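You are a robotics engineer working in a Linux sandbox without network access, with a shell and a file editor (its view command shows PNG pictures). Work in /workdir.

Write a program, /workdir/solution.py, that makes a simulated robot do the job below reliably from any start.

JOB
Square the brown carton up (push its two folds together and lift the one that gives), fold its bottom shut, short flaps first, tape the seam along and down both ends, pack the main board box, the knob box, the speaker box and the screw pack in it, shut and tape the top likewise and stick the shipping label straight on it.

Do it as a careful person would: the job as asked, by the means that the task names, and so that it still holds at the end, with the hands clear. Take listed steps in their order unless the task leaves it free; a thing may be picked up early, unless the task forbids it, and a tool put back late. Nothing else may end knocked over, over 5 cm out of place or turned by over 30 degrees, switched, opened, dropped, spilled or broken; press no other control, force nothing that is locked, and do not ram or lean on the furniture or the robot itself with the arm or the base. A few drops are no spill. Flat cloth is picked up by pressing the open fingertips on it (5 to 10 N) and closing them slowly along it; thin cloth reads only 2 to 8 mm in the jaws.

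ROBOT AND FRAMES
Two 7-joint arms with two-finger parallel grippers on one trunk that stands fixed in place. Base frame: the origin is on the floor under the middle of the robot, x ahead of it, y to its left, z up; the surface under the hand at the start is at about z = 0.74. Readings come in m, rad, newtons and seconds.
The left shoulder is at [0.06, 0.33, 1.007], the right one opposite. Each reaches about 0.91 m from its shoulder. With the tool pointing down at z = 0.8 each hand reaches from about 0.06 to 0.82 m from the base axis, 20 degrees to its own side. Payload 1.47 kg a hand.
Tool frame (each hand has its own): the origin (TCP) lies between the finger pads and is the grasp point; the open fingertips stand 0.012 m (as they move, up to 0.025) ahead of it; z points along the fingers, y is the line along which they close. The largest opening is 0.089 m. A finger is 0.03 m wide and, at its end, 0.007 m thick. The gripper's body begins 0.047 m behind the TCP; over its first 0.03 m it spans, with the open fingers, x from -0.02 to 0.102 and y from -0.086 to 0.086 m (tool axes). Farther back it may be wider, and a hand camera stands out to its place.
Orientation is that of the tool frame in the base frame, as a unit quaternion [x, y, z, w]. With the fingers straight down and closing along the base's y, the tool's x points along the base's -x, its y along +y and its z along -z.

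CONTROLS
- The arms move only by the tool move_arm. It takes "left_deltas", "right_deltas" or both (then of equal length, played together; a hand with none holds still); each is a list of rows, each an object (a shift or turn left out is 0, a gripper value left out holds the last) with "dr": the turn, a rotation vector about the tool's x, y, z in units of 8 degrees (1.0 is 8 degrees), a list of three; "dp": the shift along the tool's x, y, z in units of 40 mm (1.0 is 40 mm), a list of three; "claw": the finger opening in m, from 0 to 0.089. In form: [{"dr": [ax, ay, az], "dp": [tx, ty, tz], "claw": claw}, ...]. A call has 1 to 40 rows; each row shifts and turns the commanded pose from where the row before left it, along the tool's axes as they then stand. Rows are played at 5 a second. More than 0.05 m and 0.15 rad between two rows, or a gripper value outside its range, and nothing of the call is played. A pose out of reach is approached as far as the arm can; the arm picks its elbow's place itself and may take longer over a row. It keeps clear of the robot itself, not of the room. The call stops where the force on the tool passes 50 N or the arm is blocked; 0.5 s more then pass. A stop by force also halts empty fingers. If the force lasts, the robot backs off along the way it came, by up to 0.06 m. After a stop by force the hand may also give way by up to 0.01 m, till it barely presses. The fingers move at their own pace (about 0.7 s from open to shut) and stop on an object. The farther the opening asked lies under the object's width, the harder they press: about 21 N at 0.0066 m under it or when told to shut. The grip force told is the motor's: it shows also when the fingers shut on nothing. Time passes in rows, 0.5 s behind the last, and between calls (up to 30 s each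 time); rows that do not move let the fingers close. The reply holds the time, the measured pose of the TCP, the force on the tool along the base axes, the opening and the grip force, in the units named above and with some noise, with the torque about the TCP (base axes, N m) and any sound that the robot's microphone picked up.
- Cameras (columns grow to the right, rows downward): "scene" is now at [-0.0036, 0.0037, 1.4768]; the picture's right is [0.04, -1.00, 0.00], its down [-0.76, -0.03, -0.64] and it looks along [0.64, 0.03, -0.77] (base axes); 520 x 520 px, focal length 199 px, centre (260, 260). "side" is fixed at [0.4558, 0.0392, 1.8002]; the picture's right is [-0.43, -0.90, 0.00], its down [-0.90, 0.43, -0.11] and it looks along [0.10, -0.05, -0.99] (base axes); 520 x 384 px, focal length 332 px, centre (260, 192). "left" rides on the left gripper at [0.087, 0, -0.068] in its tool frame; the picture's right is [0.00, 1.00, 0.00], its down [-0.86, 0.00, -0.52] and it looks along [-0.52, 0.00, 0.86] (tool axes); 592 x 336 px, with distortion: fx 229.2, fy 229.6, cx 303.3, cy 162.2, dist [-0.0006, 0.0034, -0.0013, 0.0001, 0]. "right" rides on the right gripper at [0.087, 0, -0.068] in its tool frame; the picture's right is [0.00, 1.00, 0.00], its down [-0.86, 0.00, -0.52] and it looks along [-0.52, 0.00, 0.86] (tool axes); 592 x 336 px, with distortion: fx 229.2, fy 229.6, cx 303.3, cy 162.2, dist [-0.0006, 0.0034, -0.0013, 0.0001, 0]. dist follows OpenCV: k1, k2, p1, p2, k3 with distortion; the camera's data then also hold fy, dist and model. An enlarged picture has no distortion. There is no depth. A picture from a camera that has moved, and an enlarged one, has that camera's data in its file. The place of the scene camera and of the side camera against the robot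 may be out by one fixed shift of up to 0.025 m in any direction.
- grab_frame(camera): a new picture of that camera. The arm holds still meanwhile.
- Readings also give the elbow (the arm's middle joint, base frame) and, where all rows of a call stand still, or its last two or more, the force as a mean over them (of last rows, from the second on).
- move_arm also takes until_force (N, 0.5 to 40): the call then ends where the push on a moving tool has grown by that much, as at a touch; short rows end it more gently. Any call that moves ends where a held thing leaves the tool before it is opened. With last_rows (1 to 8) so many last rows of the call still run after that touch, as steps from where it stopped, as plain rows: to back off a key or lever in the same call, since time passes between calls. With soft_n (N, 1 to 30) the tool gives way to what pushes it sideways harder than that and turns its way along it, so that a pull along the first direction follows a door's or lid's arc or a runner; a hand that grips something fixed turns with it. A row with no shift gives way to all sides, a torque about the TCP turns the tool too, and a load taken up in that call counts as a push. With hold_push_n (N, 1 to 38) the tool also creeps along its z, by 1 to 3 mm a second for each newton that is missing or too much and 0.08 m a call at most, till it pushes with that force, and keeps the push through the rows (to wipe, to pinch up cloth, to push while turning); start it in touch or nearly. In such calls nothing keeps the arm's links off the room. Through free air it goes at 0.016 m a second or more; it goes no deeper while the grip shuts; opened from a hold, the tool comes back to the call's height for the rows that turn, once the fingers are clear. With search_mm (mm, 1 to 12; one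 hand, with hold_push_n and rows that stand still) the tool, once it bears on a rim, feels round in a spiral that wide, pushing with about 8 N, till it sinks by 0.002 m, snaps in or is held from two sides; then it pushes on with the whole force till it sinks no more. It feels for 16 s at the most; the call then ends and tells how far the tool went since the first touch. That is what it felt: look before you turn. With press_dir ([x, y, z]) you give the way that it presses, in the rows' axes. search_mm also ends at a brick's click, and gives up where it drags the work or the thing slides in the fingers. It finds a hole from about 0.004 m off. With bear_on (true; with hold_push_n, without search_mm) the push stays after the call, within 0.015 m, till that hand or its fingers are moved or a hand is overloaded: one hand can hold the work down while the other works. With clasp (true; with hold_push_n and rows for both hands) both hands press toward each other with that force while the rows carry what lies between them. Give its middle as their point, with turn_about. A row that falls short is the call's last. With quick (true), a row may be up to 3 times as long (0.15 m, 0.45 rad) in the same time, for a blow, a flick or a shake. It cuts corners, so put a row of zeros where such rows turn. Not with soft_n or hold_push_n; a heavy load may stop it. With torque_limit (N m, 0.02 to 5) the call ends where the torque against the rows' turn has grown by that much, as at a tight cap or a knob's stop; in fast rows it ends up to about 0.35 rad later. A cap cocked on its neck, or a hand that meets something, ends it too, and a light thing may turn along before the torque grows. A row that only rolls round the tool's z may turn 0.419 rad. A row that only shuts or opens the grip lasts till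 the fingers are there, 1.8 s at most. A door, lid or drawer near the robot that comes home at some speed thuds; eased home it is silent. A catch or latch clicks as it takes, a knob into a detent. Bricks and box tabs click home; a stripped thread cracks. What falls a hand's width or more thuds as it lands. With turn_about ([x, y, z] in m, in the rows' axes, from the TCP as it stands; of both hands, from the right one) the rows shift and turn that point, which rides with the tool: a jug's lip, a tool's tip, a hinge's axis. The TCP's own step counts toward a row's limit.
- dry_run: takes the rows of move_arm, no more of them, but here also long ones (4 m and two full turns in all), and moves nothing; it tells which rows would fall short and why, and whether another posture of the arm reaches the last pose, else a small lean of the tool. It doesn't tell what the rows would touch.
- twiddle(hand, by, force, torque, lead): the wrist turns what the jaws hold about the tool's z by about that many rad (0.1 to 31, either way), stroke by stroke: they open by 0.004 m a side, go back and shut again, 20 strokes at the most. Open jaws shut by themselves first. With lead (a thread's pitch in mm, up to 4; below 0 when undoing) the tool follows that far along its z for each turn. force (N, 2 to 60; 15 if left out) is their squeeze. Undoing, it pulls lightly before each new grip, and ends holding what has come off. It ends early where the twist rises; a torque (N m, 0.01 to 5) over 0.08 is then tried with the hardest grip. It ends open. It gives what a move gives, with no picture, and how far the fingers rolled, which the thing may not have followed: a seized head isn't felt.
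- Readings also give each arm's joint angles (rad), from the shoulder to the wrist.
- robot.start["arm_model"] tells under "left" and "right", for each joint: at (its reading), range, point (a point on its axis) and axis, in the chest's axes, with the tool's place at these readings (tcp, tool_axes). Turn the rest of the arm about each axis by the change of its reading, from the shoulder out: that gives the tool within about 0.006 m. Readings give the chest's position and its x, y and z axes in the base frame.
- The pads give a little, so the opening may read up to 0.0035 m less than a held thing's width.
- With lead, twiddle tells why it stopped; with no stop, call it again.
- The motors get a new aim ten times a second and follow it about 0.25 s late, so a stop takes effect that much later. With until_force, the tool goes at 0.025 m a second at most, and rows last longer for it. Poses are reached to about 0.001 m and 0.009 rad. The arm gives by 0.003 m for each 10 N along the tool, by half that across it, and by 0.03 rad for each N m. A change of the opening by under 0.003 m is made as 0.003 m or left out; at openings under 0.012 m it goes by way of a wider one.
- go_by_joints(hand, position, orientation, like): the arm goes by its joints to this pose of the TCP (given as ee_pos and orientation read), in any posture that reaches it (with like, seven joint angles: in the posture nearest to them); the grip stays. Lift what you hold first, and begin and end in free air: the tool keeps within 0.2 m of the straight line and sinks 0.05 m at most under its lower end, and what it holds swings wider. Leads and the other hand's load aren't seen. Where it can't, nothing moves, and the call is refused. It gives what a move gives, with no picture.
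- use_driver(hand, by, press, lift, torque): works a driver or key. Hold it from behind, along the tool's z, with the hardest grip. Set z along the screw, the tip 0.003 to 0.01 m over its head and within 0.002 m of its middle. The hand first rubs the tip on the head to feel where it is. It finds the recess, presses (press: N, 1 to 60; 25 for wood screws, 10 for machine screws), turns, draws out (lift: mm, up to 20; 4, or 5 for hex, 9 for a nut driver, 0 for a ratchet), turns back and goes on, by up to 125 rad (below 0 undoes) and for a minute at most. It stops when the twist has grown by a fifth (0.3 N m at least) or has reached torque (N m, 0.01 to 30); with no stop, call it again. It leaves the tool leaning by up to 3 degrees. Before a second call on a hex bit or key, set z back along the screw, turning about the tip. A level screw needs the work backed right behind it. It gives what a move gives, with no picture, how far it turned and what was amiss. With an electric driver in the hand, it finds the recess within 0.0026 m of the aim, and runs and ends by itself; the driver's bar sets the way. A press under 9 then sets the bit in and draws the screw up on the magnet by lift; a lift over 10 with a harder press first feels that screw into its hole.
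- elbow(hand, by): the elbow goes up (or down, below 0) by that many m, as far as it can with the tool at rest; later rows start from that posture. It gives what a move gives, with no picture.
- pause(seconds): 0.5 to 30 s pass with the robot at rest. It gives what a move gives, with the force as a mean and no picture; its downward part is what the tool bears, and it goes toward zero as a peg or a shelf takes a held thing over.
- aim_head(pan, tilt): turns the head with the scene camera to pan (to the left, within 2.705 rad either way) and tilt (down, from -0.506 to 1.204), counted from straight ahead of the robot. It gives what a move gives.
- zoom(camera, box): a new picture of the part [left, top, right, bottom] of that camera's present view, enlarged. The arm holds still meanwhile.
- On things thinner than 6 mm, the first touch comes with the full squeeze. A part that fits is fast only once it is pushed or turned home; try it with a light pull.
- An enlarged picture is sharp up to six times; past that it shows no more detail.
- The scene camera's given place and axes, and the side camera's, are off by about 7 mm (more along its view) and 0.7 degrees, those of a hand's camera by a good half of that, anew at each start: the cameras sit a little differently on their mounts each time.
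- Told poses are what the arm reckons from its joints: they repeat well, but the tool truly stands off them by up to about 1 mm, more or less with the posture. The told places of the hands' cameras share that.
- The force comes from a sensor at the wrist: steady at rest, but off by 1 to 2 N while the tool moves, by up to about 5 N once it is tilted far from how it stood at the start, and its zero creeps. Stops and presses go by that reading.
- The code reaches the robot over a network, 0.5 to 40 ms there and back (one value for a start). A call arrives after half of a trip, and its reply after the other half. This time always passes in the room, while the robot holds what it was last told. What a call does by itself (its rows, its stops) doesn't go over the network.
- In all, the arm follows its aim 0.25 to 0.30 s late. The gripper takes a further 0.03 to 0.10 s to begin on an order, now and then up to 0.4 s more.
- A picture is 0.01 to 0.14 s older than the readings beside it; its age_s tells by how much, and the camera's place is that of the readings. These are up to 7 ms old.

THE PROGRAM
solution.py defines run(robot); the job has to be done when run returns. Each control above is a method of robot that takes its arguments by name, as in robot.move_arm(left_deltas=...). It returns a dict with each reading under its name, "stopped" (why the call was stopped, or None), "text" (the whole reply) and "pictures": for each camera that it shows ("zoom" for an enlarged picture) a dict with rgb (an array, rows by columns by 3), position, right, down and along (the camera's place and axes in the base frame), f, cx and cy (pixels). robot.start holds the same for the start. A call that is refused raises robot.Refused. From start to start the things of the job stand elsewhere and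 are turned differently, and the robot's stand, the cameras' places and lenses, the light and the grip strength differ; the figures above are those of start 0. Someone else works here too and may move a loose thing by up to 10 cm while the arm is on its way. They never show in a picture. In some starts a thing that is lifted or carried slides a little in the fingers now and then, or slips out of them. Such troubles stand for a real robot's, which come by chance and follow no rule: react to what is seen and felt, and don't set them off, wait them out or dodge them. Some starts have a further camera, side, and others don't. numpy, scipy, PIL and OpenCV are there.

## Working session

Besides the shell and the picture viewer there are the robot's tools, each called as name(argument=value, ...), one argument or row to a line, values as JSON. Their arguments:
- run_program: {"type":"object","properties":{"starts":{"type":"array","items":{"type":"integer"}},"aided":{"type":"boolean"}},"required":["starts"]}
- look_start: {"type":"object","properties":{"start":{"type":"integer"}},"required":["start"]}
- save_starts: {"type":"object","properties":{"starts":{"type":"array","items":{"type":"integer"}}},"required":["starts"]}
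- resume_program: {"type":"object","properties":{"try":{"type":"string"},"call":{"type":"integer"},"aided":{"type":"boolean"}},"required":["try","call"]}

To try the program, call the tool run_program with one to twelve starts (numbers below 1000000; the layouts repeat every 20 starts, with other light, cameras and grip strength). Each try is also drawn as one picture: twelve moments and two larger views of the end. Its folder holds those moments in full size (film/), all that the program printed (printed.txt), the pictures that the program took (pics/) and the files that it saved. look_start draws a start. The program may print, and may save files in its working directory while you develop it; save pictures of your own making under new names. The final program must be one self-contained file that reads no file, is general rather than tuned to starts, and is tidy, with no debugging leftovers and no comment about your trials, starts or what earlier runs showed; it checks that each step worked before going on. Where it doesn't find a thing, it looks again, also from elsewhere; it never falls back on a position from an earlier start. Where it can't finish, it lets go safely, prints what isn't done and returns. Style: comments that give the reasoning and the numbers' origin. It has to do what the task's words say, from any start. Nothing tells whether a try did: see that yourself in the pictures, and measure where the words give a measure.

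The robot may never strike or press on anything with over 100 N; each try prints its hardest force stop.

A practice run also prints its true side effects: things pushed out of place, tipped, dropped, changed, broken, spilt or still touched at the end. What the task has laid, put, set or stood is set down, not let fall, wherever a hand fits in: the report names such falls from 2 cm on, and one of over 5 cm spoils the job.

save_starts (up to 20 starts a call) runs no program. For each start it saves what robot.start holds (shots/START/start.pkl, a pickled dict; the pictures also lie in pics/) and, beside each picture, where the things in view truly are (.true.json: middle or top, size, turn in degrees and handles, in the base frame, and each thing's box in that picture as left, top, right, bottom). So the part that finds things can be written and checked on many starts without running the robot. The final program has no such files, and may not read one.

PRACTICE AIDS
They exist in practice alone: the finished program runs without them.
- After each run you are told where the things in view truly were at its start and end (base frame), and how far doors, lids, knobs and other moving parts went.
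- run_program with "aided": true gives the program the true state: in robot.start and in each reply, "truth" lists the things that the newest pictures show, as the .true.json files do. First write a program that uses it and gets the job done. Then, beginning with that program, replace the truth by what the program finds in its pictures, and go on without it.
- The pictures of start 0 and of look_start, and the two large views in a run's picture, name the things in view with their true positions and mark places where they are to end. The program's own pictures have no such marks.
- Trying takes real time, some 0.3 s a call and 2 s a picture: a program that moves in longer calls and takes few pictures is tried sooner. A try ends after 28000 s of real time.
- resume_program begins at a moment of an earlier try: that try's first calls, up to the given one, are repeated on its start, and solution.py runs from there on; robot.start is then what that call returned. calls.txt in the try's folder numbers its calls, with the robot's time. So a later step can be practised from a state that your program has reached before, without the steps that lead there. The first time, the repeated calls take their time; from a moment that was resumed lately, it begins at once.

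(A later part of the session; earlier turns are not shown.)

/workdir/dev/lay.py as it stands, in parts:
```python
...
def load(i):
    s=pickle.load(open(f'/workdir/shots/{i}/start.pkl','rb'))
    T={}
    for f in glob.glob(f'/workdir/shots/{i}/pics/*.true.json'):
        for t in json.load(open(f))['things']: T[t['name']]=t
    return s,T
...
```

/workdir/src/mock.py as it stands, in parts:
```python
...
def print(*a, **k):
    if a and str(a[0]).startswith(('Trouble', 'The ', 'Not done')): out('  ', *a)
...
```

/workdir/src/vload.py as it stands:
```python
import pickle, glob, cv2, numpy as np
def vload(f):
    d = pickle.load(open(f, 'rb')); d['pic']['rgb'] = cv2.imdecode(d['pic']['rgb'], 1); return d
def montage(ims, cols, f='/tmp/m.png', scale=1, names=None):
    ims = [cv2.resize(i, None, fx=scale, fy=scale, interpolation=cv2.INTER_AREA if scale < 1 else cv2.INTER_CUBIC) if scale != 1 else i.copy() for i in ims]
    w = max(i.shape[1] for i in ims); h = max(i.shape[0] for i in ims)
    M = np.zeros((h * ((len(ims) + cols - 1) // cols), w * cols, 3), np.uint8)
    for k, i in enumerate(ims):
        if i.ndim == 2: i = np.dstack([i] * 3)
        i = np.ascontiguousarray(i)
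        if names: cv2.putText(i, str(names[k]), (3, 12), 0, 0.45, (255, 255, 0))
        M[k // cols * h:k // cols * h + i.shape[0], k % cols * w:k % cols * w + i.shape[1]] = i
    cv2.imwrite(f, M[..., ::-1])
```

```bash
cd /workdir/src; sed -n 345,700p p5.py; cat p6.py; cat dv.sh dx.sh mk.sh devlog.py x2.py
```

```text
    def tip_up(self):
        """Tips the lying carton onto its top flaps, which brings the bottom flaps up."""
        tube = self.scene.locate('carton', TUBE, turn=45)
        start, goal, middle = self.scene.spots['carton'], self.across, tube.carries((0, 0, WIDE))

        def hold(hand, share, lift, out):
            m, (c, s) = heading(start.yaw + (goal.yaw - start.yaw) * share), cs(90 * share)
            centre = middle + (goal.pose.p - middle) * share
            centre[2] = TABLE + lift + WIDE * c + (END - 0.001) * s
            R = rot(m, 90 * share - 50) @ leaning(SIDE[hand] * m, 50, SIDE[hand] * m)
            return placing((-0.015, 0, fingertip(0.06)), centre + SIDE[hand] * m * (LONG + out), R)

        self.carry(hold, heading(start.yaw))
        self.see_carton(goal)

    def turn_over(self):
        """Rolls the carton half a turn between the hands. They lean from 30 degrees up to 30 down on the way,
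        so that they come from above at both ends, and bear on whichever edge of the fingertips leads."""
        rim = self.see_carton(shut=True)
        spot = self.scene.spots['carton']

        def hold(hand, share, lift, out):
            (c, s), outward, lean = cs(180 * share), SIDE[hand] * rim.h, 30 - 60 * share
            height = lift + LONG * s + (0.112 * c if c > 0 else -0.0795 * c)
            roll, edge = rot(rim.h, -180 * share), math.copysign(0.015, lean)
            point = vec(spot.x, spot.y, TABLE + height) + roll @ (outward * (WIDE + out) + Z * edge)
            return placing((-edge, 0, fingertip(0.06)), point, roll @ frame(-outward * cs(lean)[0] - Z * cs(lean)[1], -Z))

        self.carry(hold, rim.h)
        self.height = UPRIGHT
        self.see_carton()

    def swing(self, goal):
        """Takes the carton by the top of a long flap and turns it to the goal."""
        bot = self.bot
        self.see_carton()
        spot = self.scene.spots['carton']
        if spot.matches(goal, 0.012, 4):
            return
        way = [top_pinch(rim_of(Spot(*(vec(*spot) + (vec(*goal) - spot) * t)), self.height)) for t in np.linspace(0, 1, 8)]
        bot.park('left')
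        self.approach(right=[way[0].raised(0.07)] + way + [way[-1].raised(0.07)])
        bot.grip('right', 0.06)
        bot.move(right=way[0], step=0.015)
        bot.grip('right', 0)
        bot.move(right=[pose.raised(0.002) for pose in way] + way[-1:], step=0.01, turn=0.06, rest=2)
        bot.grip('right', 0.04)
        bot.sync('right')
        bot.leave(right=Z * 0.07)
        self.scene.note('carton', standing(self.height), goal)
        self.see_carton()
        expect(self.scene.spots['carton'].matches(goal, 0.012, 4), 'the carton did not follow the hand')

    # ------------------------------------------------------------ closing

    def fold_short_flaps(self):
        """Folds both at once, so that their pushes cancel. Held well past level, they stay low."""
        bot = self.bot
        self.swing(self.across)
        rim = rim_of(self.scene.spots['carton'], self.height)

        def way(*angles):
            return {h: [folding(rim.at(SIDE[h] * 0.115), SIDE[h] * rim.m, a, 40 - min(a, 90) / 4) for a in angles] for h in HANDS}

        self.approach(**{h: [path[0].raised(0.07)] + path for h, path in way(-20, 30, 80, 118).items()})
        bot.move(**{h: [path[0].raised(0.06), path[0]] for h, path in way(-20).items()}, step=0.015, claw=0, rest=3)
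        zero = {h: bot.force(h) for h in HANDS}
        bot.move(**way(*range(-10, 111, 10), 118), step=0.01, rest=3)
        pushes = [np.linalg.norm(bot.force(h) - zero[h]) for h in HANDS]
        print('pushes', pushes)
        bot.call('pause', seconds=10)
        bot.move(**way(100, 80, 60, 40), step=0.01)
        bot.leave(left=Z * 0.08, right=Z * 0.08)
        expect(min(pushes) > 2, 'a short flap was not felt')

    def fold_far_flap(self):
        """The short flaps stand up a little and would catch the long one, so the right hand holds both down."""
        bot = self.bot
        self.swing(self.across)
        rim = rim_of(self.scene.spots['carton'], self.height)
        pin = placing((-0.015, 0, 0.014), rim.at(h=-0.005, z=-0.003), leaning(-rim.h, 15, rim.h))
        pinch, ready = side_pinch(rim, 0), side_pinch(rim, 0).shifted(rim.m * 0.05)
        bot.park('right')
        self.approach(left=[ready.raised(0.1), ready] + [side_pinch(rim, a) for a in (0, 40, 75)],
                      right=[pin.raised(0.13), pin])
        bot.grip('right', 0.085)
        bot.move(left=[ready, pinch], step=0.015, claw=0.04)
        bot.grip('left', 0)
        bot.move(right=pin.raised(0.045), step=0.02, rest=3)
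        zero = bot.force('right')
        bot.move(right=pin, step=0.008, rest=3)
        print('pin', bot.force('right') - zero)
        expect(1.2 < (bot.force('right') - zero)[2] < 25, 'the short flaps are not where they should be')
        bot.move(left=[side_pinch(rim, a) for a in range(5, 46, 5)], step=0.006)
        bot.leave(right=Z * 0.13 - rim.h * 0.03)
        bot.move(left=[side_pinch(rim, a) for a in range(50, 76, 5)], step=0.006)
        bot.call('pause', seconds=6)
        bot.move(left=[side_pinch(rim, a) for a in range(70, 44, -5)], step=0.006)
        bot.grip('left', 0.03)
        bot.leave(left=rim.m * 0.06)
        bot.leave(left=Z * 0.08)

    def fold_last_flap(self):
        """The left hand pins its flap, and with it the carton, while the right hand folds the other."""
        bot = self.bot
        self.swing(self.along)
        rim = rim_of(self.scene.spots['carton'], self.height)

        def way(hand, *angles):
            return [folding(rim.at(h=SIDE[hand] * 0.091), SIDE[hand] * rim.h, a, 25, 0.069 - 0.003 * SIDE[hand]) for a in angles]

        first = {'left': way('left', 25)[0], 'right': way('right', -15)[0]}
        self.approach(**{h: [first[h].raised(0.07), first[h]] + way(h, 60, 94) for h in HANDS})
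        bot.move(**{h: [first[h].raised(0.06), first[h]] for h in HANDS}, step=0.015, claw=0)
        bot.move(left=way('left', *range(34, 95, 10)), step=0.006)
        bot.press('left', 14)
        print('left', bot.pose('left').p[2] - way('left', 90)[0].p[2])
        expect(bot.pose('left').p[2] - way('left', 90)[0].p[2] < 0.008, 'a long flap does not go down')
        bot.move(right=way('right', *range(-6, 95, 10)), step=0.008, rest=3)
        print('right', bot.pose('right').p[2] - way('right', 90)[0].p[2], bot.force('right'))
        bot.call('pause', seconds=6)
        bot.sync('left')
        bot.move(**{h: way(h, 80, 65, 50, 35) for h in HANDS}, step=0.01)
        bot.leave(left=Z * 0.06, right=Z * 0.06)

    def tape(self):
        bot, scene = self.bot, self.scene
        bot.park('right')
        rim = self.see_carton()
        scene.locate('gun')
        seam = placing((0, 0, fingertip(0.07)), rim.at(0.075, z=0.005), frame(-Z, rim.m))
        self.approach(left=[seam.raised(0.1), seam, self.side_pin(rim).raised(0.02)])
        bot.grip('left', 0.07)
        bot.move(left=seam, step=0.01)
        bot.press('left', 14)
        print('seam', bot.pose('left').p[2] - seam.p[2])
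        expect(bot.pose('left').p[2] - seam.p[2] < 0.005, 'the flaps do not lie flat')
        rim = self.see_carton(shut=True, hands=())
        self.take('right', 'gun', GUN_GRASP, HANDLE)
        self.run_gun(rim)
        bot.sync('left')
        bot.leave(left=Z * 0.1)
        bot.park('left')
        self.set_down('right', self.gun_home if self.height == UPRIGHT else scene.spots['gun'])
        bot.park('right')
        self.see_carton(shut=True)

    @staticmethod
    def side_pin(rim):
        """Closed fingers on the left flap, clear of the gun's way."""
        R = leaning(rim.h, 35, rim.m)
        return placing((0, -0.007 * np.sign(R[2, 1]), TIP), rim.at(0.03, 0.068, 0.002), R)

    def run_gun(self, rim):
        """Rolls up the far end, along the seam and down the near end. Tape sticks where the roller bears with 3 N.

        The gun stays near upright while the left hand is ahead of it. For the near end it leans 56 degrees:
        with less its side plate meets the rim, with more its handle comes near the robot."""
        bot, grasp = self.bot, self.held['right'][1]

        def tool(m, z, lean):
            return taping(rim, m, z, lean).then(grasp)

        aside = [tool(-0.1, 0.1, lean).shifted(-0.15 * rim.h) for lean in (56, 15)]
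        bot.reach('right', *aside, tool(-0.155, 0.04, 15), tool(-0.13, -0.07, 15), tool(-0.117, 0.012, 15),
                  tool(-0.04, 0.012, 0), tool(0.125, 0.012, 56), tool(0.125, -0.07, 56), tool(0.24, -0.06, 8))
        zeros = []    # the force reading shifts with the hand's tilt
        for pose in aside:
            bot.move(right=pose, rest=5)
            zeros.append(bot.force('right'))
        self.check_hold('right')

        def roll(normal, *way):
            """Goes through these places; returns the force with which the carton bears on the roller."""
            bot.move(right=[tool(*place) for place in way], step=0.005, turn=0.05, rest=3)
            force = (bot.force('right') - zeros[1] - (zeros[0] - zeros[1]) * (way[-1][2] - 15) / 41) @ normal
            print('   roll', np.round(way[-1], 4), round(force, 1))
            return force

        bot.move(right=[tool(-0.155, 0.04, 15), tool(-0.15, -0.07, 15)], step=0.02)
        bot.heard = ''
        for m in np.arange(-0.137, -0.112, 0.002):
            force = roll(-rim.m, (m, -0.07, 15))
            if force > 4.5:
                break
        expect(force > 3, 'the roller does not meet the carton')
        for z in (-0.06, -0.045, -0.03, -0.015, 0):
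            m += np.clip(5 - force, -2, 2) * 0.0008    # hand and grip give about 1 mm for each N across the gun
            force = roll(-rim.m, (m, z, 15))
        z = 0.012
        force = roll(Z, *[(-LONG + (m + LONG) * cs(a)[0], z * cs(a)[1], 15) for a in (30, 60, 90)], (-0.11, z, 14))
        for m, lean in ((-0.095, 11), (-0.07, 6), (-0.04, 0), (0, 14), (0.04, 28), (0.08, 43), (0.11, 54)):
            z += np.clip(force - 8, -4, 4) * 0.0003 - 0.0008 * (m >= 0)
            force = roll(Z, (m, z, lean))
            if lean == 0:    # from here on the tape holds the flaps, and the left hand makes way
                pin = self.side_pin(rim)
                bot.sync('left')
                bot.leave(left=Z * 0.025)
                bot.grip('left', 0)
                bot.move(left=pin.raised(0.015))
                bot.move(left=pin, step=0.005)
                bot.press('left', 18)
        m = LONG + 0.008
        force = roll(rim.m, (LONG + 0.01, z, 56), (LONG + 0.011, 0, 56), (m, -0.006, 56))
        for z in (-0.012, -0.025, -0.04, -0.055, -0.07):
            m += np.clip(force - 5, -3, 3) * 0.0007
            force = roll(rim.m, (m, z, 56))
        # Drawn away and stood up, the gun brings its blade onto the tape.
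        bot.move(right=[tool(m, -0.06, lean) for m, lean in ((0.14, 52), (0.16, 42), (0.2, 22), (0.22, 15), (0.245, 8))],
                 step=0.007, turn=0.06)
        print('heard', bot.heard[-60:])
        bot.leave(right=-0.15 * rim.h + Z * 0.05)
        expect('snap' in bot.heard, 'the tape was not cut')

    # ------------------------------------------------------------ packing

    def way_in(self, name):
        """A grasp that suits both the table and the item's slot, the slot, and the hand's way there; or None."""
        shape, spot, carton = ITEMS[name], self.scene.spots[name], self.scene.spots['carton']
        width, place = shape.size[1], rim_of(carton, 0).at(*SLOTS[name][:2])
        for grasp in grasps(shape, (0, 10, -10)):
            at = spot.pose.then(grasp)
            for turn in np.arange(0, 360, max(shape.period, 30)) if self.room(name, at, width) > 0.002 else ():
                slot = Spot(*place[:2], carton.yaw + turn)
                to = slot.pose.raised(FLOOR).then(grasp)
                way = [at.raised(FLOOR + OVER), to.raised(OVER), to]
                spread = abs(carton.pose.inverse().then(to).carries(hand_outline(width + 0.01))).max(0)
                if (spread[:2] < INSIDE - 0.004).all() and self.is_easy('left', [at.backed(0.13), at] + way):
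                    return grasp, slot, way

    def pack(self, name):
        bot, scene, shape = self.bot, self.scene, ITEMS[name]
        bot.park(*HANDS)
        self.swing(self.across)
        scene.locate(name)
        plan = self.way_in(name)
        if not plan:
            self.swing(self.across._replace(y=self.across.y - 0.08))
            bot.park('right')
            self.move_aside(name)
            self.swing(self.across)
            bot.park('right')
            plan = self.way_in(name)
        expect(plan, 'the %s cannot be taken' % name)
        (grasp, slot, way), rim = plan, rim_of(scene.spots['carton'], FLOOR)
        self.take('left', name, grasp, shape.size[1], way)
        bot.move(left=way[0], step=0.03)
        self.approach(left=way[1:])
        self.set_down('left', slot, FLOOR, OVER, OVER - 0.01)
        del bot.solids[name]
        m, h, aside = SLOTS[name]
        if aside:
            R = frame(-Z, -np.sign(m) * rim.m)
            start, end = (placing((0, 0, TIP), rim.at(np.sign(m) * 0.05, middle + shape.size[1] / 2 + reach, 0.005), R)
                          for middle, reach in ((h, 0.014), (aside, 0.009)))
            bot.grip('left', 0)
            bot.move(left=start.raised(0.032), step=0.01)
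            bot.touch('left', start, 4)
            expect(bot.pose('left').p[2] - start.p[2] < 0.01, 'the fingers do not get down beside the ' + name)
            bot.move(left=[end, end.shifted(0.015 * rim.h)], step=0.006)
        bot.leave(left=Z * (way[1].p[2] - bot.aim['left'].p[2]))
        self.peek(name, rim)

    def peek(self, name, rim):
        self.scene.view('left', rim.at() + box(0.13, 0.13, (0,)))

    # ------------------------------------------------------------ the label

    def stick_label(self):
        """Peels the label off by its overhang, lays its far end down first and rubs it on."""
        bot, scene = self.bot, self.scene
        rim = self.see_carton(shut=True)
        scene.locate('label', turn=30)
        scene.overlook('left', scene.spots['label'])
        expect(scene.look('label', LABEL, scene.spots['label'], 0.03, 'left', 10), 'the label has been moved')
        label = scene.spots['label'].pose
        edge, ahead = label.carries((-0.057, 0, 0.075)), label.R[:, 0]
        before, pinch, *pull = [label_pinch(edge + ahead * x + Z * z, ahead, 25) for x, z in (
            (-0.02, 0.012), (0.012, -0.003), (-0.01, 0.004), (-0.1, 0.02), (-0.1, 0.15))]
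        bot.reach('left', before.backed(0.03).raised(0.08), before, pinch, *pull)
        bot.move(left=before, step=0.02, claw=0.025, rest=2)
        expect(scene.stands('label'), 'the label has been moved')
        bot.move(left=pinch, step=0.006, rest=2)
        bot.grip('left', 0)
        bot.move(left=pull[:2], step=0.006)
        bot.move(left=pull[2], step=0.02)

        # It droops, so it is lowered on an arc about the place for its far edge, beside the seam as the leaflet shows.
        def laying(angle, pitch):
            return label_pinch(rim.at(-0.057 + 0.103 * cs(angle)[0], 0.036, 0.0025 + 0.103 * cs(angle)[1]), -rim.m, pitch)

        def rubbing(m, h, z):
            return placing((0, 0, TIP), rim.at(m, h, z), leaning(unit(-rim.h - rim.m), 25, -rim.h))

        arc = [laying(*pair) for pair in ((36, 20), (28, 20), (20, 26), (13, 33), (8, 40))]
        self.approach(left=[arc[0].raised(0.04)] + arc, right=[rubbing(-0.03, -0.12, 0.12), rubbing(-0.025, 0.036, 0.02)])
        bot.grip('right', 0)
        bot.move(left=arc, step=0.006, rest=2)
        bot.move(right=rubbing(-0.025, 0.036, 0.03))
        bot.touch('right', rubbing(-0.025, 0.036, -0.01), 8)
        bot.move(left=arc[-1].raised(0.004), claw=0.008, rest=3)
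        bot.move(left=arc[-1].shifted(rim.m * 0.036 + Z * 0.01), step=0.004)
        bot.leave(left=rim.m * 0.03 + rim.h * 0.15 + Z * 0.1)
        bot.sync('right')
        bot.leave(right=Z * 0.02)
        bot.park('left')
        for m in (0, 0.025, 0.045, -0.045):
            bot.move(right=rubbing(m, 0.036, 0.025))
            bot.touch('right', rubbing(m, 0.036, -0.01), 8)
            bot.leave(right=Z * 0.02)
        bot.leave(right=Z * 0.08)
        bot.park('right')
        self.see_carton(shut=True)

    def tidy_up(self):
        self.bot.park(*HANDS)


def run(robot):
    job = Job(robot)
    steps = job.steps()
    for done, (what, step) in enumerate(steps):
        for _ in range(3):
            try:
                step()
                break
            except (Stuck, robot.Refused) as trouble:
                print('Trouble trying to %s: %s' % (what, trouble))
                job.let_go()
        else:
            print('Not done: ' + '; '.join(what for what, _ in steps[done:]))
            return
    print('The carton is packed, taped and labelled.')
#!/bin/bash
# dv.sh LAST TRIES [rundir step [patch]]  -> dev build
cd /workdir/src
if [ -n "$3" ]; then R="('$3', $4)"; grep "^#$4 " ../runs/$3/log.txt; else R=None; fi
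echo "KEEP = True; LAST = $1; TRIES = $2; RESUME = $R; PATCH = '''$5'''" > /tmp/cfg.py
cat p1.py p2.py p3.py p4.py p5.py devlog.py /tmp/cfg.py x2.py > ../solution.py
python3 -c "import ast;ast.parse(open('/workdir/solution.py').read())"
#!/bin/bash
cd /workdir/src; cat p1.py p2.py p3.py p4.py p5.py devlog.py x2.py $1 > ../solution.py
python3 -c "import ast;ast.parse(open('/workdir/solution.py').read())"
#!/bin/bash
cd /workdir/src; cat "$@" > /workdir/solution.py; python3 -m pyflakes /workdir/solution.py 2>/dev/null | grep -v redefinition

# ---- dev only
import builtins, pickle, os, time, traceback
np.set_printoptions(precision=4, suppress=True, linewidth=220)
class _Log:
    f = None; n = 0; pics = 0; truth = {}; keep = False; last = None
def print(*a, **k):
    if _Log.f is None: _Log.f = open('log.txt', 'w')
    builtins.print(*a, **k, file=_Log.f, flush=True)
def truth(r):
    return {t['name']: t for t in r.get('truth') or []}
def state(T):
    c = T.get('brown carton')
    s = ' '.join('%s=%s' % (''.join(w[0] for w in n.split()[2:]), t['now']) for n, t in sorted(T.items()) if 'now' in t)
    return '%s %s' % (c and (c['centre'], c['yaw'], c['tilt']), s)
_call = Bot.call
def call(self, control, **a):
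    _Log.n += 1
    try:
        r = _call(self, control, **a)
    except self.robot.Refused as e:
        print('   REFUSED', _Log.n, control, str(e)[:200]); raise
    _Log.last = r
    if truth(r): _Log.truth = truth(r)
    extra = [l[:130] for l in r['text'].split('\n') if not l.startswith(('left_', 'right_', 'chest', 'head ', 'clock', 'stops so far', 'left joints', 'right joints')) and 'rip' not in l[:12] and 'as much as was asked' not in l]
    if extra and control not in ('zoom', 'grab_frame'): print('   !! call', _Log.n, control, extra)
    if control == 'go_by_joints': print('   joints', _Log.n, a['hand'], np.round(a['like'], 1), 't=%.0f' % r['clock'])
    if control == 'zoom':
        _Log.pics += 1
        if _Log.keep:
            pic = r['pictures']['zoom']; d = {'truth': r.get('truth'), 'camera': a['camera'], 'pic': dict(pic)}; d['pic']['rgb'] = cv2.imencode('.png', pic['rgb'])[1]
            pickle.dump(d, open('v%03d.pkl' % _Log.n, 'wb'))
    return r
Bot.call = call
def tspot(T, n, shape):
    key = {'gun': 'blue tape gun', 'label': 'shipping label', 'carton': 'brown carton'}.get(n, n)
    if key not in T: return None
    t = T[key]; c = t['centre']
    if n == 'carton':
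        if shape.size[2] > 0.05 and shape is not TUBE and 'brown carton inside' in T: c = T['brown carton inside']['top']
        return Spot(c[0], c[1], t['yaw'] + 180)
    if n == 'gun': return Spot(*(vec(*c) - 0.017 * heading(t['yaw'] + 90))[:2], t['yaw'])
    if n == 'leaflet': return Spot(*(vec(*c) - 0.0965 * heading(t['yaw'] + 90))[:2], t['yaw'] + 90)
    return Spot(c[0], c[1], t['yaw'] + 90)
_search = View.search
def search(self, *a, **k):
    r = _search(self, *a, **k); _Log.share = r[1]; return r
View.search = search
_look = Scene.look
def look(self, name, shape, around, radius, camera='scene', *a, **k):
    pose = _look(self, name, shape, around, radius, camera, *a, **k)
    s = tspot(_Log.truth, name, shape); e = ''
    if s and pose is not None:
        d = pose.p - s.pose.p; e = 'err %.1f %.1f %.1f' % (d[0] * 1000, d[1] * 1000, wrapped(spot_of(pose).yaw - s.yaw, shape.period))
    print('  look', _Log.n, name, camera, 'NONE' if pose is None else np.round(self.spots[name], 3), '%.2f' % _Log.share, e, state(_Log.truth) if name == 'carton' else '')
    return pose
Scene.look = look
_stands = Scene.stands
def stands(self, name):
    r = _stands(self, name)
    if not r: print('  NOT STANDING', _Log.n, name)
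    return r
Scene.stands = stands
_calibrate = calibrate
def calibrate(*a):
    r = _calibrate(*a); print('  calibrate', r[0] and np.array(list(r[0].values())).round(4).tolist(), r[2]); return r

# ---- dev tail: state is pickled before every step; RESUME = (run dir, step number)
import types, sys, io
_m = types.ModuleType('sol'); _m.__dict__.update(globals()); sys.modules['sol'] = _m
for _c in (Pose, Spot, Solid, Shape, Rim, Arm, Bot, View, Scene, Job, Edges): _c.__module__ = 'sol'
def _known(robot): return dict(robot=robot, FLAT=FLAT, TUBE=TUBE, GUN=GUN, LABEL=LABEL, LEAFLET=LEAFLET, **ITEMS)
def save_job(job, f):
    known = {id(v): k for k, v in _known(job.bot.robot).items()}
    for v in job.scene.whole.values(): v.colours = None
    job.bot.last = {k: v for k, v in job.bot.last.items() if k != 'pictures'}
    p = pickle.Pickler(open(f, 'wb')); p.persistent_id = lambda o: known.get(id(o)); p.dump((job, _Log.n, _Log.truth))
def load_job(robot, f):
    u = pickle.Unpickler(open(f, 'rb')); u.persistent_load = lambda k: _known(robot)[k]
    old, _Log.n, _Log.truth = u.load()
    return old
def run(robot):
    _Log.keep = KEEP; first = 0
    if RESUME:
        first = RESUME[1]; job = load_job(robot, '/workdir/runs/%s/job%02d.pkl' % RESUME)
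        exec(PATCH)
    else:
        job = Job(robot)
    steps = job.steps()
    try:
        for done, (what, step) in list(enumerate(steps))[first:LAST]:
            save_job(job, 'job%02d.pkl' % done)
            print('#%d %s: call %d t=%.0f cpu=%.0f' % (done, what, _Log.n, job.bot.last['clock'], time.process_time()))
            for _ in range(TRIES):
                try:
                    step(); break
                except (Stuck, robot.Refused) as trouble:
                    fr = [f for f in traceback.extract_tb(sys.exc_info()[2])]
                    print('TROUBLE call', _Log.n, trouble, '/'.join(f.name for f in fr))
                    if TRIES > 1: job.let_go()
            else:
                print('GAVE UP'); break
        else:
            save_job(job, 'job%02d.pkl' % (done + 1))
    except Exception:
        print(traceback.format_exc())
    print('END call %d t=%.0f cpu=%.0f' % (_Log.n, job.bot.last['clock'], time.process_time()), state(_Log.truth))
```

```bash
cd /workdir; grep -v "hand-hand\|strain right -2.7\|limit right 0.0[67]" /tmp/mock_a.txt; ps aux | grep mock | head -3; cat layouts.txt | head -60 | cut -c1-260
```

```text
== layout 5
   Trouble trying to stick the label on: a move ended early: left hand out of reach @stick_label:647
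   Trouble trying to stick the label on: a move ended early: left hand out of reach @stick_label:647
   Trouble trying to stick the label on: a move ended early: left hand out of reach @stick_label:647
   Not done: stick the label on; tidy up
   sim 997 s, 433 calls, 22 jumps, cpu 104
== layout 6
   aside main board box [  0.56   0.01 -25.  ] -> [ 0.48  0.2  90.  ]
   aside knob box [  0.41  -0.02 266.  ] -> [ 0.56  0.28 90.  ]
   The carton is packed, taped and labelled.
   sim 961 s, 419 calls, 14 jumps, cpu 130
== layout 7
   aside main board box [  0.51   0.04 -82.  ] -> [0.5  0.28 0.  ]
   aside speaker box [  0.62   0.04 267.  ] -> [0.5 0.1 0. ]
   The carton is packed, taped and labelled.
   load left label -0.001 make_room:225/move_aside:251/take:148
   sim 952 s, 419 calls, 16 jumps, cpu 117
== layout 8
   The carton is packed, taped and labelled.
   sim 888 s, 380 calls, 18 jumps, cpu 80
== layout 9
   aside main board box [  0.41   0.07 -72.  ] -> [ 0.5   0.24 90.  ]
   The carton is packed, taped and labelled.
   sim 943 s, 409 calls, 23 jumps, cpu 106
== layout 11
   aside main board box [ 0.4   0.02 87.  ] -> [0.5  0.26 0.  ]
   aside screw pack [  0.7   -0.11 224.  ] -> [0.38 0.26 0.  ]
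   The carton is packed, taped and labelled.
   hand left label 0.001 turn_over:373/carry:333
   sim 945 s, 406 calls, 22 jumps, cpu 126
== layout 12
   aside main board box [  0.4    0.04 -15.  ] -> [0.5  0.22 0.  ]
   The carton is packed, taped and labelled.
   sim 907 s, 393 calls, 19 jumps, cpu 109
== layout 13
   Trouble trying to make room: the speaker box cannot be taken
   Trouble trying to make room: the speaker box cannot be taken
   Trouble trying to make room: the speaker box cannot be taken
   Not done: make room; square the carton up; stand it on its head; fold the short flaps of the bottom in; fold one long flap of the bottom in; turn the seam of the bottom toward the robot; fold the other long flap of the bottom in; tape the bottom; turn it over; turn it across; pack the main board box; pack the knob box; pack the speaker box; pack the screw pack; fold the short flaps of the top in; fold one long flap of the top in; turn the seam of the top toward the robot; fold the other long flap of the top in; tape the top; stick the label on; tidy up
   sim 54 s, 32 calls, 7 jumps, cpu 60
== layout 14
   aside screw pack [  0.64  -0.03 -40.  ] -> [0.48 0.16 0.  ]
   aside knob box [  0.79   0.14 234.  ] -> [0.5 0.3 0. ]
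   The carton is packed, taped and labelled.
   sim 972 s, 423 calls, 16 jumps, cpu 120
== layout 15
   aside main board box [0.3  0.11 1.  ] -> [ 0.42  0.28 90.  ]
   Trouble trying to stick the label on: a move ended early: left hand out of reach @stick_label:647
   Trouble trying to stick the label on: a move ended early: left hand out of reach @stick_label:647
   Trouble trying to stick the label on: a move ended early: left hand out of reach @stick_label:647
   Not done: stick the label on; tidy up
   load right leaflet -0.019 tape:484/run_gun:524
   sim 1007 s, 434 calls, 29 jumps, cpu 109
== layout 16
   aside main board box [ 0.43  0.05 45.  ] -> [ 0.56  0.24 90.  ]
   aside screw pack [ 0.54  0.04 91.  ] -> [0.46 0.12 0.  ]
agent     6024  0.0  0.0   4320  2692 ?        S    14:07   0:00 grep mock
== 0 ['scene', 'right', 'left', 'side'] [0.4218, 0.1913, 1.0442] [0.4316, -0.1675, 1.0628] [0.0, 0.0, 1.007]
   brown carton [0.543, -0.144, 0.742] [0.23, 0.096, 0.004] -80.0  [0.74, 0.743]
   main board box [0.538, 0.083, 0.753] [0.052, 0.105, 0.026] -99.0  [0.74, 0.766]
   brown carton inside [0.501, -0.151, 0.833] [0.218, 0.168] -80.0  
   knob box [0.495, 0.215, 0.754] [0.042, 0.078, 0.028] 154.0  [0.74, 0.768]
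   speaker box [0.635, 0.261, 0.755] [0.046, 0.046, 0.03] -141.0  [0.74, 0.77]
   screw pack [0.806, -0.064, 0.756] [0.046, 0.046, 0.033] -28.0  [0.74, 0.773]
   shipping label [0.742, 0.205, 0.815] [0.092, 0.114, 0.0] -94.0  [0.814, 0.816]
   brown carton left bottom flap [0.45, -0.134, 0.749] None None 0.0 
   brown carton front bottom flap [0.45, -0.16, 0.742] None None 0.0 
   brown carton left wall [0.539, -0.119, 0.749] None None 2.0 
   brown carton back bottom flap [0.48, -0.337, 0.752] None None 0.0 
   brown carton back wall [0.573, -0.322, 0.752] None None 178.0 
   label feeder [0.768, 0.203, 0.777] [0.12, 0.118, 0.075] -94.0  [0.74, 0.815]
== 1 ['scene', 'right', 'left', 'side'] [0.4358, 0.1569, 1.0075] [0.4278, -0.178, 1.0429] [0.0001, -0.0, 1.007]
   brown carton [0.566, -0.121, 0.742] [0.23, 0.096, 0.004] -90.0  [0.74, 0.743]
   main board box [0.506, 0.11, 0.753] [0.052, 0.105, 0.026] 9.0  [0.74, 0.766]
   brown carton inside [0.524, -0.121, 0.833] [0.218, 0.168] -90.0  
   knob box [0.499, 0.247, 0.754] [0.042, 0.078, 0.028] 131.0  [0.74, 0.768]
   speaker box [0.591, 0.06, 0.755] [0.046, 0.046, 0.03] -120.0  [0.74, 0.77]
   screw pack [0.595, 0.273, 0.756] [0.046, 0.046, 0.033] -153.0  [0.74, 0.773]
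   shipping label [0.725, 0.14, 0.815] [0.092, 0.114, 0.0] -62.0  [0.814, 0.816]
   brown carton left bottom flap [0.476, -0.096, 0.749] None None 0.0 
   brown carton front bottom flap [0.472, -0.121, 0.742] None None 0.0 
   brown carton back bottom flap [0.473, -0.301, 0.752] None None 0.0 
   brown carton left wall [0.566, -0.096, 0.749] None None 2.0 
   brown carton back wall [0.567, -0.301, 0.752] None None 178.0 
   label feeder [0.748, 0.152, 0.777] [0.12, 0.118, 0.075] -62.0  [0.74, 0.815]
== 2 ['scene', 'right', 'left', 'side'] [0.4208, 0.1926, 1.031] [0.4083, -0.2173, 1.0449] [0.0, -0.0001, 1.007]
   brown carton [0.475, -0.155, 0.742] [0.23, 0.096, 0.004] -81.0  [0.74, 0.743]
   main board box [0.473, 0.063, 0.753] [0.052, 0.105, 0.026] 20.0  [0.74, 0.766]
   brown carton inside [0.433, -0.161, 0.833] [0.218, 0.168] -81.0  
   knob box [0.55, 0.209, 0.754] [0.042, 0.078, 0.028] -59.0  [0.74, 0.768]
   speaker box [0.704, 0.267, 0.755] [0.046, 0.046, 0.03] -123.0  [0.74, 0.77]
   screw pack [0.609, 0.072, 0.756] [0.046, 0.046, 0.033] 85.0  [0.74, 0.773]
   shipping label [0.685, 0.14, 0.815] [0.092, 0.114, 0.0] -90.0  [0.814, 0.816]
   brown carton left bottom flap [0.382, -0.143, 0.749] None None 0.0 
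   brown carton front bottom flap [0.382, -0.169, 0.742] None None 0.0 
   brown carton left wall [0.471, -0.13, 0.749] None None 2.0 
   brown carton back bottom flap [0.409, -0.346, 0.752] None None 0.0 
   brown carton back wall [0.502, -0.332, 0.752] None None 178.0 
   label feeder [0.711, 0.14, 0.777] [0.12, 0.118, 0.075] -90.0  [0.74, 0.815]
== 3 ['scene', 'right', 'left', 'side'] [0.5481, 0.3222, 0.9892] [0.4377, -0.1506, 1.0267] [-0.0001, -0.0, 1.0069]
   brown carton [0.512, -0.069, 0.742] [0.23, 0.096, 0.004] -86.0  [0.74, 0.743]
   main board box [0.407, 0.149, 0.753] [0.052, 0.105, 0.026] -165.0  [0.74, 0.766]
   brown carton inside [0.47, -0.072, 0.833] [0.218, 0.168] -86.0  
   knob box [0.34, 0.277, 0.754] [0.042, 0.078, 0.028] 74.0  [0.74, 0.768]
   speaker box [0.468, 0.273, 0.755] [0.046, 0.046, 0.03] 73.0  [0.74, 0.77]
   screw pack [0.397, 0.357, 0.756] [0.046, 0.046, 0.033] 126.0  [0.74, 0.773]
   shipping label [0.615, 0.185, 0.815] [0.092, 0.114, 0.0] -113.0  [0.814, 0.816]
   label feeder [0.639, 0.174, 0.777] [0.12, 0.118, 0.075] -113.0  [0.74, 0.815]
   brown carton back bottom flap [0.432, -0.256, 0.752] None None 0.0 
   brown carton front bottom flap [0.418, -0.076, 0.742] None None 0.0 
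   brown carton left bottom flap [0.42, -0.051, 0.749] None None 0.0 
   brown carton back wall [0.526, -0.248, 0.752] None None 178.0 
   brown carton left wall [0.51, -0.044, 0.749] None None 2.0 
== 4 ['scene', 'right', 'left', 'side'] [0.4169, 0.2012, 1.0484] [0.4246, -0.1843, 1.0138] [-0.0, 0.0001, 1.007]
   brown carton [0.615, -0.1, 0.742] [0.23, 0.096, 0.004] -90.0  [0.74, 0.743]
   main board box [0.482, 0.114, 0.753] [0.052, 0.105, 0.026] 134.0  [0.74, 0.766]
   brown carton inside [0.573, -0.1, 0.833] [0.218, 0.168] -90.0  
```

```bash
cd /workdir/src; cat mock.py; cat ed.py sh.py; ls ../runs; du -sh ../runs; df -h /workdir | tail -1
```

```text
# dry run of the job with a kinematic robot and a scene that always confirms the program's expectation
import sys, pickle, time, traceback, builtins
for f in 'p1 p2 p3 p4 p5 p6'.split(): exec(compile(open(f + '.py').read(), f + '.py', 'exec'))
np.set_printoptions(precision=3, suppress=True, linewidth=200)
L = pickle.load(open('layouts.pkl', 'rb'))
EDGE = [.43, .43, .38, .26, .42, .32, .38, .43, .32, .32, .32, .33, .32, .2, .43, .22, .31, .37, .37, .32]
VERBOSE = '-v' in sys.argv
def out(*a): builtins.print(*a, flush=True)
def print(*a, **k):
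    if a and str(a[0]).startswith(('Trouble', 'The ', 'Not done')): out('  ', *a)
def where():
    fr = [f for f in traceback.extract_stack() if f.filename == 'p5.py']
    return '/'.join('%s:%d' % (f.name, f.lineno) for f in fr if f.name != '<lambda>')
def expect(c, trouble):
    if not c and not any(w in trouble for w in ('felt', 'do not meet', 'does not meet', 'not where they', 'not cut', 'did not get down', 'missed')):
        raise Stuck(trouble + ' @' + where())
class Fake:
    class Refused(Exception): pass
    def __init__(s, n):
        s.start = pickle.load(open('../shots/%d/start.pkl' % n, 'rb')); b = Bot(s); s.arms = b.arms
        s.q = {h: b.joints(h) for h in HANDS}; s.cmd = {h: s.fk(h) for h in HANDS}; s.w = {h: 0.089 for h in HANDS}; s.t = 0; s.calls = 0
        for h in HANDS:
            s.start[h + '_ee_pos'] = s.cmd[h].p; s.start[h + '_orientation'] = Rotation.from_matrix(s.cmd[h].R).as_quat()
        s.notes = {}; s.job = None; s.jumps = 0
    def fk(s, h):
        p, R, _, _ = s.arms[h].forward(s.q[h]); return Pose(p[0], R[0])
    def reply(s, text=''):
        s.calls += 1
        r = {'stopped': None, 'text': text, 'clock': s.t}
        for h in HANDS:
            p = s.fk(h)
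            r.update({h + '_ee_pos': p.p, h + '_orientation': Rotation.from_matrix(p.R).as_quat(), h + '_contact_force': [0, 0, 0],
                      h + '_gripper_width': s.w[h], h + '_joint angles': s.q[h][0]})
        return r
    def note(s, kind, v):
        k = (kind, where().split(':')[0] if not VERBOSE else where())
        if k not in s.notes or v < s.notes[k][0]: s.notes[k] = (v, where())
    def watch(s):
        links = {h: s.arms[h].links(s.q[h])[0] for h in HANDS}
        g = np.linalg.norm(links['left'][:, None] - links['right'], axis=2).min()
        if g < 0.135: s.note('arm-arm', g)
        b = s.job.bot
        for h in HANDS:
            a = s.arms[h]; m = np.minimum(s.q[h] - a.low, a.high - s.q[h]).min()
            if m < 0.08: s.note('limit ' + h, m)
            pts = s.fk(h).carries(hand_outline(s.w[h]))
            for name, sol in b.solids.items():
                if name == 'carton': continue
                d = min(x.distance(pts).min() for x in sol)
                if d < 0.004 and not any(w in where() for w in ('take', 'set_down')) and not (name == 'label' and 'stick' in where()): s.note('hand %s %s' % (h, name), d)
                if len(b.loads[h]):
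                    d = min(x.distance(s.fk(h).carries(b.loads[h])).min() for x in sol)
                    if d < 0.004: s.note('load %s %s' % (h, name), d)
            for name, sol in b.solids.items():
                d = clearance(links[h][:-2], sol).min()
                if d < 0.06 and not (name == "carton" and d > 0.025): s.note('links %s %s' % (h, name), d)
            if pts[:, 2].min() < TABLE - 0.001 and 'set_down' not in where() and 'square_up' not in where(): s.note('table ' + h, pts[:, 2].min() - TABLE)
        d = np.linalg.norm(s.fk('left').carries(b.outline('left'))[:, None] - s.fk('right').carries(b.outline('right')), axis=2).min()
        if d < 0.02: s.note('hand-hand', d)
    def move_arm(s, until_force=None, hold_push_n=None, bear_on=None, press_dir=None, **D):
        D = {k[:-7]: v for k, v in D.items()}
        assert len({len(v) for v in D.values()}) == 1 and 1 <= len(next(iter(D.values()))) <= 40
        for i in range(len(next(iter(D.values())))):
            for h, rows in D.items():
                r = rows[i]; dp = np.array(r['dp']) * 0.04; dr = np.array(r['dr']) * math.radians(8)
                assert np.linalg.norm(dp) <= 0.05 and np.linalg.norm(dr) <= 0.15, (dp, dr)
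                s.cmd[h] = s.cmd[h].then(Pose(dp, Rotation.from_rotvec(dr).as_matrix()))
                if 'claw' in r:
                    assert 0 <= r['claw'] <= 0.089
                    s.w[h] = r['claw']
                    fr = sys._getframe()
                    while fr and fr.f_code.co_name != 'take': fr = fr.f_back
                    if fr and r['claw'] == 0: s.w[h] = fr.f_locals['width']
                for _ in range(4):
                    s.q[h], e, _ = s.arms[h].step(s.q[h], s.cmd[h]); s.q[h] = np.clip(s.q[h], s.arms[h].low, s.arms[h].high)
                if e[0] > 0.004:
                    s.cmd[h] = s.fk(h); return s.reply(h + ' hand out of reach @' + where())
            s.t += 0.2; s.watch()
        s.t += 0.5
        return s.reply('heard: snap')
    def go_by_joints(s, hand, position, orientation, like):
        q0 = s.q[hand]; s.jumps += 1
        if VERBOSE: out('    joints', hand, np.round(like, 1), where())
        for t in np.linspace(0, 1, 12): s.q[hand] = q0 + (np.array([like]) - q0) * t; s.watch()
        s.cmd[hand] = Pose(vec(*position), Rotation.from_quat(orientation).as_matrix())
        for _ in range(3): s.q[hand], e, _ = s.arms[hand].step(s.q[hand], s.cmd[hand])
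        s.t += 4; return s.reply()
    def pause(s, seconds): s.t += seconds; return s.reply()
    def aim_head(s, **k): return s.reply()
def survey(self):
    n = self.bot.robot.n; l = L[n]; e = EDGE[n]; self.bot.park(*HANDS)
    self.table = np.float32([[e, -0.75], [e + 0.7, -0.75], [e + 0.7, 0.45], [e, 0.45]]).reshape(-1, 1, 2)
    self.note('carton', FLAT, Spot(*l['carton'])); self.note('gun', GUN, Spot(*l['gun'])); self.note('label', LABEL, Spot(*l['shipping label']))
    self.note('leaflet', LEAFLET, Spot(e + 0.465, -0.25, 0))
    for k in ITEMS: self.note(k, ITEMS[k], Spot(*l[k]))
    spot = self.spots['carton']
    for hand in HANDS:
        for lean, x, back, height in ((31, -1, 0.1, 0.24), (0, 1, 0.08, 0.27)):
            pose = spot.pose.then(Pose(vec(-0.09 + SIDE[hand] * 0.05, back, height), leaning(Y, lean, x * Y))); self.bot.reach(hand, pose.shifted(self.bot.arms[hand].pull(pose.p, 0.64)))
        self.bot.park(hand)
def look(self, name, shape, around, radius, camera='scene', turn=180):
    return self.note(name, shape, around).pose
Scene.survey = survey; Scene.look = look; Scene.stands = lambda s, n: True; Scene.view = lambda *a: None
_init = Job.__init__
def init(self, robot): _init(self, robot); robot.job = self
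Job.__init__ = init
_plan = Bot.plan
_reach = Bot.reach
def reach(self, hand, *path):
    try: _reach(self, hand, *path)
    except Stuck as e: raise Stuck(str(e) + ' @' + where())
    other = HANDS[hand == 'left']
    st = self.arms[hand].strain(self.joints(hand), subdivided(list(path)), self.obstacles(), self.arms[other].links(self.joints(other))[0])[0]
    if st > 2.5: self.robot.note('strain ' + hand, -st)
Bot.reach = reach
_aside = Job.move_aside
def aside(self, name):
    a = self.scene.spots[name]; _aside(self, name); out('   aside', name, np.round(a, 2), '->', np.round(self.scene.spots[name], 2))
Job.move_aside = aside
for n in [int(a) for a in sys.argv[1:] if a[0] != '-']:
    t0 = time.time(); r = Fake(n); r.n = n; out('== layout', n)
    try: run(r)
    except Exception: out(traceback.format_exc()[-900:])
    for (k, _), (v, w) in r.notes.items(): out('   %s %.3f %s' % (k, v, w))
    out('   sim %.0f s, %d calls, %d jumps, cpu %.0f' % (r.t, r.calls, r.jumps, time.time() - t0))
def sub(f, *pairs):
    s = open(f).read()
    for a, b in zip(pairs[::2], pairs[1::2]):
        assert s.count(a) == 1, (s.count(a), a)
        s = s.replace(a, b)
    open(f, 'w').write(s)
# sh.py run cols scale n n n ... : montage of saved zooms
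import sys
from vload import *
run = glob.glob('/workdir/runs/%s*' % sys.argv[1])[0]
ns = [int(a) for a in sys.argv[4:]]
montage([vload('%s/v%03d.pkl' % (run, n))['pic']['rgb'] for n in ns], int(sys.argv[2]), scale=float(sys.argv[3]), names=ns)
002_start0
003_start15
004_start15
005_start10
006_start10
007_start5
008_start10
009_start10
010_start10
011_start10
012_start10
013_start10
014_start10
015_start10
016_start10
017_start10
018_start10
019_start10
020_start10
021_start10
022_start10
023_start10
024_start10
025_start10
026_start10
027_start10
028_start10
029_start0
029_start14
029_start17
029_start6
030_start0
030_start13
030_start14
031_start13
031_start19
031_start9
032_start10
033_start10
034_start10
035_start10
036_start10
037_start10
038_start10
039_start10
428M	../runs
/dev/vda        252G  2.0G   80G   3% /
```

```bash
cd /workdir/src; sed -n 645,648p p5.py; python3 - <<'E'
import pickle, numpy as np
L=pickle.load(open('layouts.pkl','rb'))
for n in range(20):
    l=L[n]; print(n, {k[:5]:[round(float(x),2) for x in v] for k,v in l.items()})
E
```

```text
        bot.move(left=arc[-1].raised(0.004), claw=0.008, rest=3)
        bot.move(left=arc[-1].shifted(rim.m * 0.036 + Z * 0.01), step=0.004)
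        bot.leave(left=rim.m * 0.03 + rim.h * 0.15 + Z * 0.1)
        bot.sync('right')
0 {'carto': [0.54, -0.14, 100.0], 'leafl': [0.87, -0.28, -16.29], 'gun': [0.69, -0.53, 31.42], 'main ': [0.54, 0.08, -9.0], 'knob ': [0.49, 0.21, 244.0], 'speak': [0.64, 0.26, -51.0], 'screw': [0.81, -0.06, 62.0], 'shipp': [0.74, 0.2, -4.0]}
1 {'carto': [0.57, -0.12, 90.0], 'leafl': [0.78, -0.27, -0.11], 'gun': [0.69, -0.53, 8.56], 'main ': [0.51, 0.11, 99.0], 'knob ': [0.5, 0.25, 221.0], 'speak': [0.59, 0.06, -30.0], 'screw': [0.59, 0.27, -63.0], 'shipp': [0.72, 0.14, 28.0]}
2 {'carto': [0.47, -0.15, 99.0], 'leafl': [0.79, -0.31, -13.53], 'gun': [0.59, -0.58, 16.47], 'main ': [0.47, 0.06, 110.0], 'knob ': [0.55, 0.21, 31.0], 'speak': [0.7, 0.27, -33.0], 'screw': [0.61, 0.07, 175.0], 'shipp': [0.69, 0.14, 0.0]}
3 {'carto': [0.51, -0.07, 94.0], 'leafl': [0.77, -0.23, -1.41], 'gun': [0.51, -0.5, 24.37], 'main ': [0.41, 0.15, -75.0], 'knob ': [0.34, 0.28, 164.0], 'speak': [0.47, 0.27, 163.0], 'screw': [0.4, 0.36, 216.0], 'shipp': [0.61, 0.18, -23.0]}
4 {'carto': [0.61, -0.1, 90.0], 'leafl': [0.77, -0.29, -34.87], 'gun': [0.64, -0.54, 10.28], 'main ': [0.48, 0.11, 224.0], 'knob ': [0.52, 0.23, 15.0], 'speak': [0.61, 0.13, 148.0], 'screw': [0.63, 0.28, 156.0], 'shipp': [0.73, 0.14, 0.0]}
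5 {'carto': [0.51, -0.09, 92.0], 'leafl': [0.78, -0.2, -10.33], 'gun': [0.52, -0.51, 5.99], 'main ': [0.46, 0.12, 7.0], 'knob ': [0.39, 0.24, -87.0], 'speak': [0.59, 0.25, -18.0], 'screw': [0.45, 0.29, 96.0], 'shipp': [0.61, 0.13, 4.0]}
6 {'carto': [0.57, -0.2, 90.0], 'leafl': [1.09, 0.07, 0.3], 'gun': [0.59, -0.65, 10.93], 'main ': [0.56, 0.01, -25.0], 'knob ': [0.41, -0.02, 266.0], 'speak': [0.65, 0.17, 101.0], 'screw': [0.58, 0.17, 199.0], 'shipp': [0.69, 0.04, 0.0]}
7 {'carto': [0.62, -0.14, 94.0], 'leafl': [0.8, -0.34, -31.59], 'gun': [0.65, -0.59, -12.8], 'main ': [0.51, 0.04, -82.0], 'knob ': [0.53, 0.18, -23.0], 'speak': [0.62, 0.04, 267.0], 'screw': [0.65, 0.24, 61.0], 'shipp': [0.7, 0.09, -2.0]}
8 {'carto': [0.53, -0.09, 83.0], 'leafl': [0.72, -0.13, -12.74], 'gun': [0.64, -0.52, 10.91], 'main ': [0.44, 0.13, 97.0], 'knob ': [0.43, 0.34, 188.0], 'speak': [0.54, 0.24, -17.0], 'screw': [0.52, 0.37, 56.0], 'shipp': [0.67, 0.2, 18.0]}
9 {'carto': [0.46, -0.16, 106.0], 'leafl': [0.79, -0.39, 0.93], 'gun': [0.59, -0.53, 18.85], 'main ': [0.41, 0.07, -72.0], 'knob ': [0.4, 0.21, 134.0], 'speak': [0.51, 0.12, 100.0], 'screw': [0.62, 0.22, 224.0], 'shipp': [0.64, 0.07, -25.0]}
10 {'carto': [0.44, -0.12, 92.0], 'leafl': [0.73, -0.18, -12.12], 'gun': [0.6, -0.62, -12.18], 'main ': [0.42, 0.09, 107.0], 'knob ': [0.45, 0.23, 116.0], 'speak': [0.58, 0.3, 187.0], 'screw': [0.57, 0.14, -29.0], 'shipp': [0.68, 0.13, 6.0]}
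11 {'carto': [0.47, -0.18, 99.0], 'leafl': [0.8, 0.13, -14.99], 'gun': [0.63, -0.6, 15.62], 'main ': [0.4, 0.02, 87.0], 'knob ': [0.48, 0.16, 89.0], 'speak': [0.38, 0.18, -82.0], 'screw': [0.7, -0.11, 224.0], 'shipp': [0.59, 0.09, 31.0]}
12 {'carto': [0.46, -0.19, 103.0], 'leafl': [0.84, -0.41, -8.25], 'gun': [0.6, -0.59, 2.98], 'main ': [0.4, 0.04, -15.0], 'knob ': [0.62, 0.23, 176.0], 'speak': [0.51, 0.14, 31.0], 'screw': [0.42, 0.14, -25.0], 'shipp': [0.62, 0.06, -3.0]}
13 {'carto': [0.36, -0.08, 87.0], 'leafl': [0.67, -0.24, 1.76], 'gun': [0.48, -0.55, 20.77], 'main ': [0.42, 0.32, -71.0], 'knob ': [0.3, 0.31, 117.0], 'speak': [0.42, 0.11, 136.0], 'screw': [0.33, 0.08, 96.0], 'shipp': [0.51, 0.14, 2.0]}
14 {'carto': [0.54, -0.22, 96.0], 'leafl': [0.86, -0.41, -38.35], 'gun': [0.68, -0.64, 16.53], 'main ': [0.59, 0.08, 193.0], 'knob ': [0.79, 0.14, 234.0], 'speak': [0.55, 0.2, 134.0], 'screw': [0.64, -0.03, -40.0], 'shipp': [0.75, -0.01, -20.0]}
15 {'carto': [0.34, -0.07, 90.0], 'leafl': [0.69, -0.18, -15.31], 'gun': [0.47, -0.55, 4.92], 'main ': [0.3, 0.11, 1.0], 'knob ': [0.31, 0.23, 26.0], 'speak': [0.51, 0.26, 225.0], 'screw': [0.44, 0.15, -30.0], 'shipp': [0.59, 0.11, 25.0]}
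16 {'carto': [0.57, -0.18, 100.0], 'leafl': [0.78, -0.34, 8.27], 'gun': [0.63, -0.64, 23.62], 'main ': [0.43, 0.05, 45.0], 'knob ': [0.46, 0.23, 235.0], 'speak': [0.54, 0.13, 180.0], 'screw': [0.54, 0.04, 91.0], 'shipp': [0.69, 0.07, -10.0]}
17 {'carto': [0.57, -0.2, 90.0], 'leafl': [0.83, -0.28, -1.41], 'gun': [0.59, -0.65, 10.61], 'main ': [0.49, -0.04, 169.0], 'knob ': [0.45, 0.16, 47.0], 'speak': [0.68, 0.16, 106.0], 'screw': [0.61, 0.18, 83.0], 'shipp': [0.69, 0.04, 0.0]}
18 {'carto': [0.57, -0.2, 90.0], 'leafl': [0.74, -0.4, -34.65], 'gun': [0.59, -0.64, 10.0], 'main ': [0.52, -0.02, 243.0], 'knob ': [0.47, 0.1, 3.0], 'speak': [0.46, 0.16, 252.0], 'screw': [0.54, 0.17, 214.0], 'shipp': [0.69, 0.04, 0.0]}
19 {'carto': [0.5, 0.0, 113.0], 'leafl': [0.75, -0.17, 2.73], 'gun': [0.57, -0.41, -0.28], 'main ': [0.68, 0.33, 50.0], 'knob ': [0.38, 0.34, 54.0], 'speak': [0.49, 0.34, 143.0], 'screw': [0.43, 0.22, -16.0], 'shipp': [0.69, 0.15, 1.0]}
```

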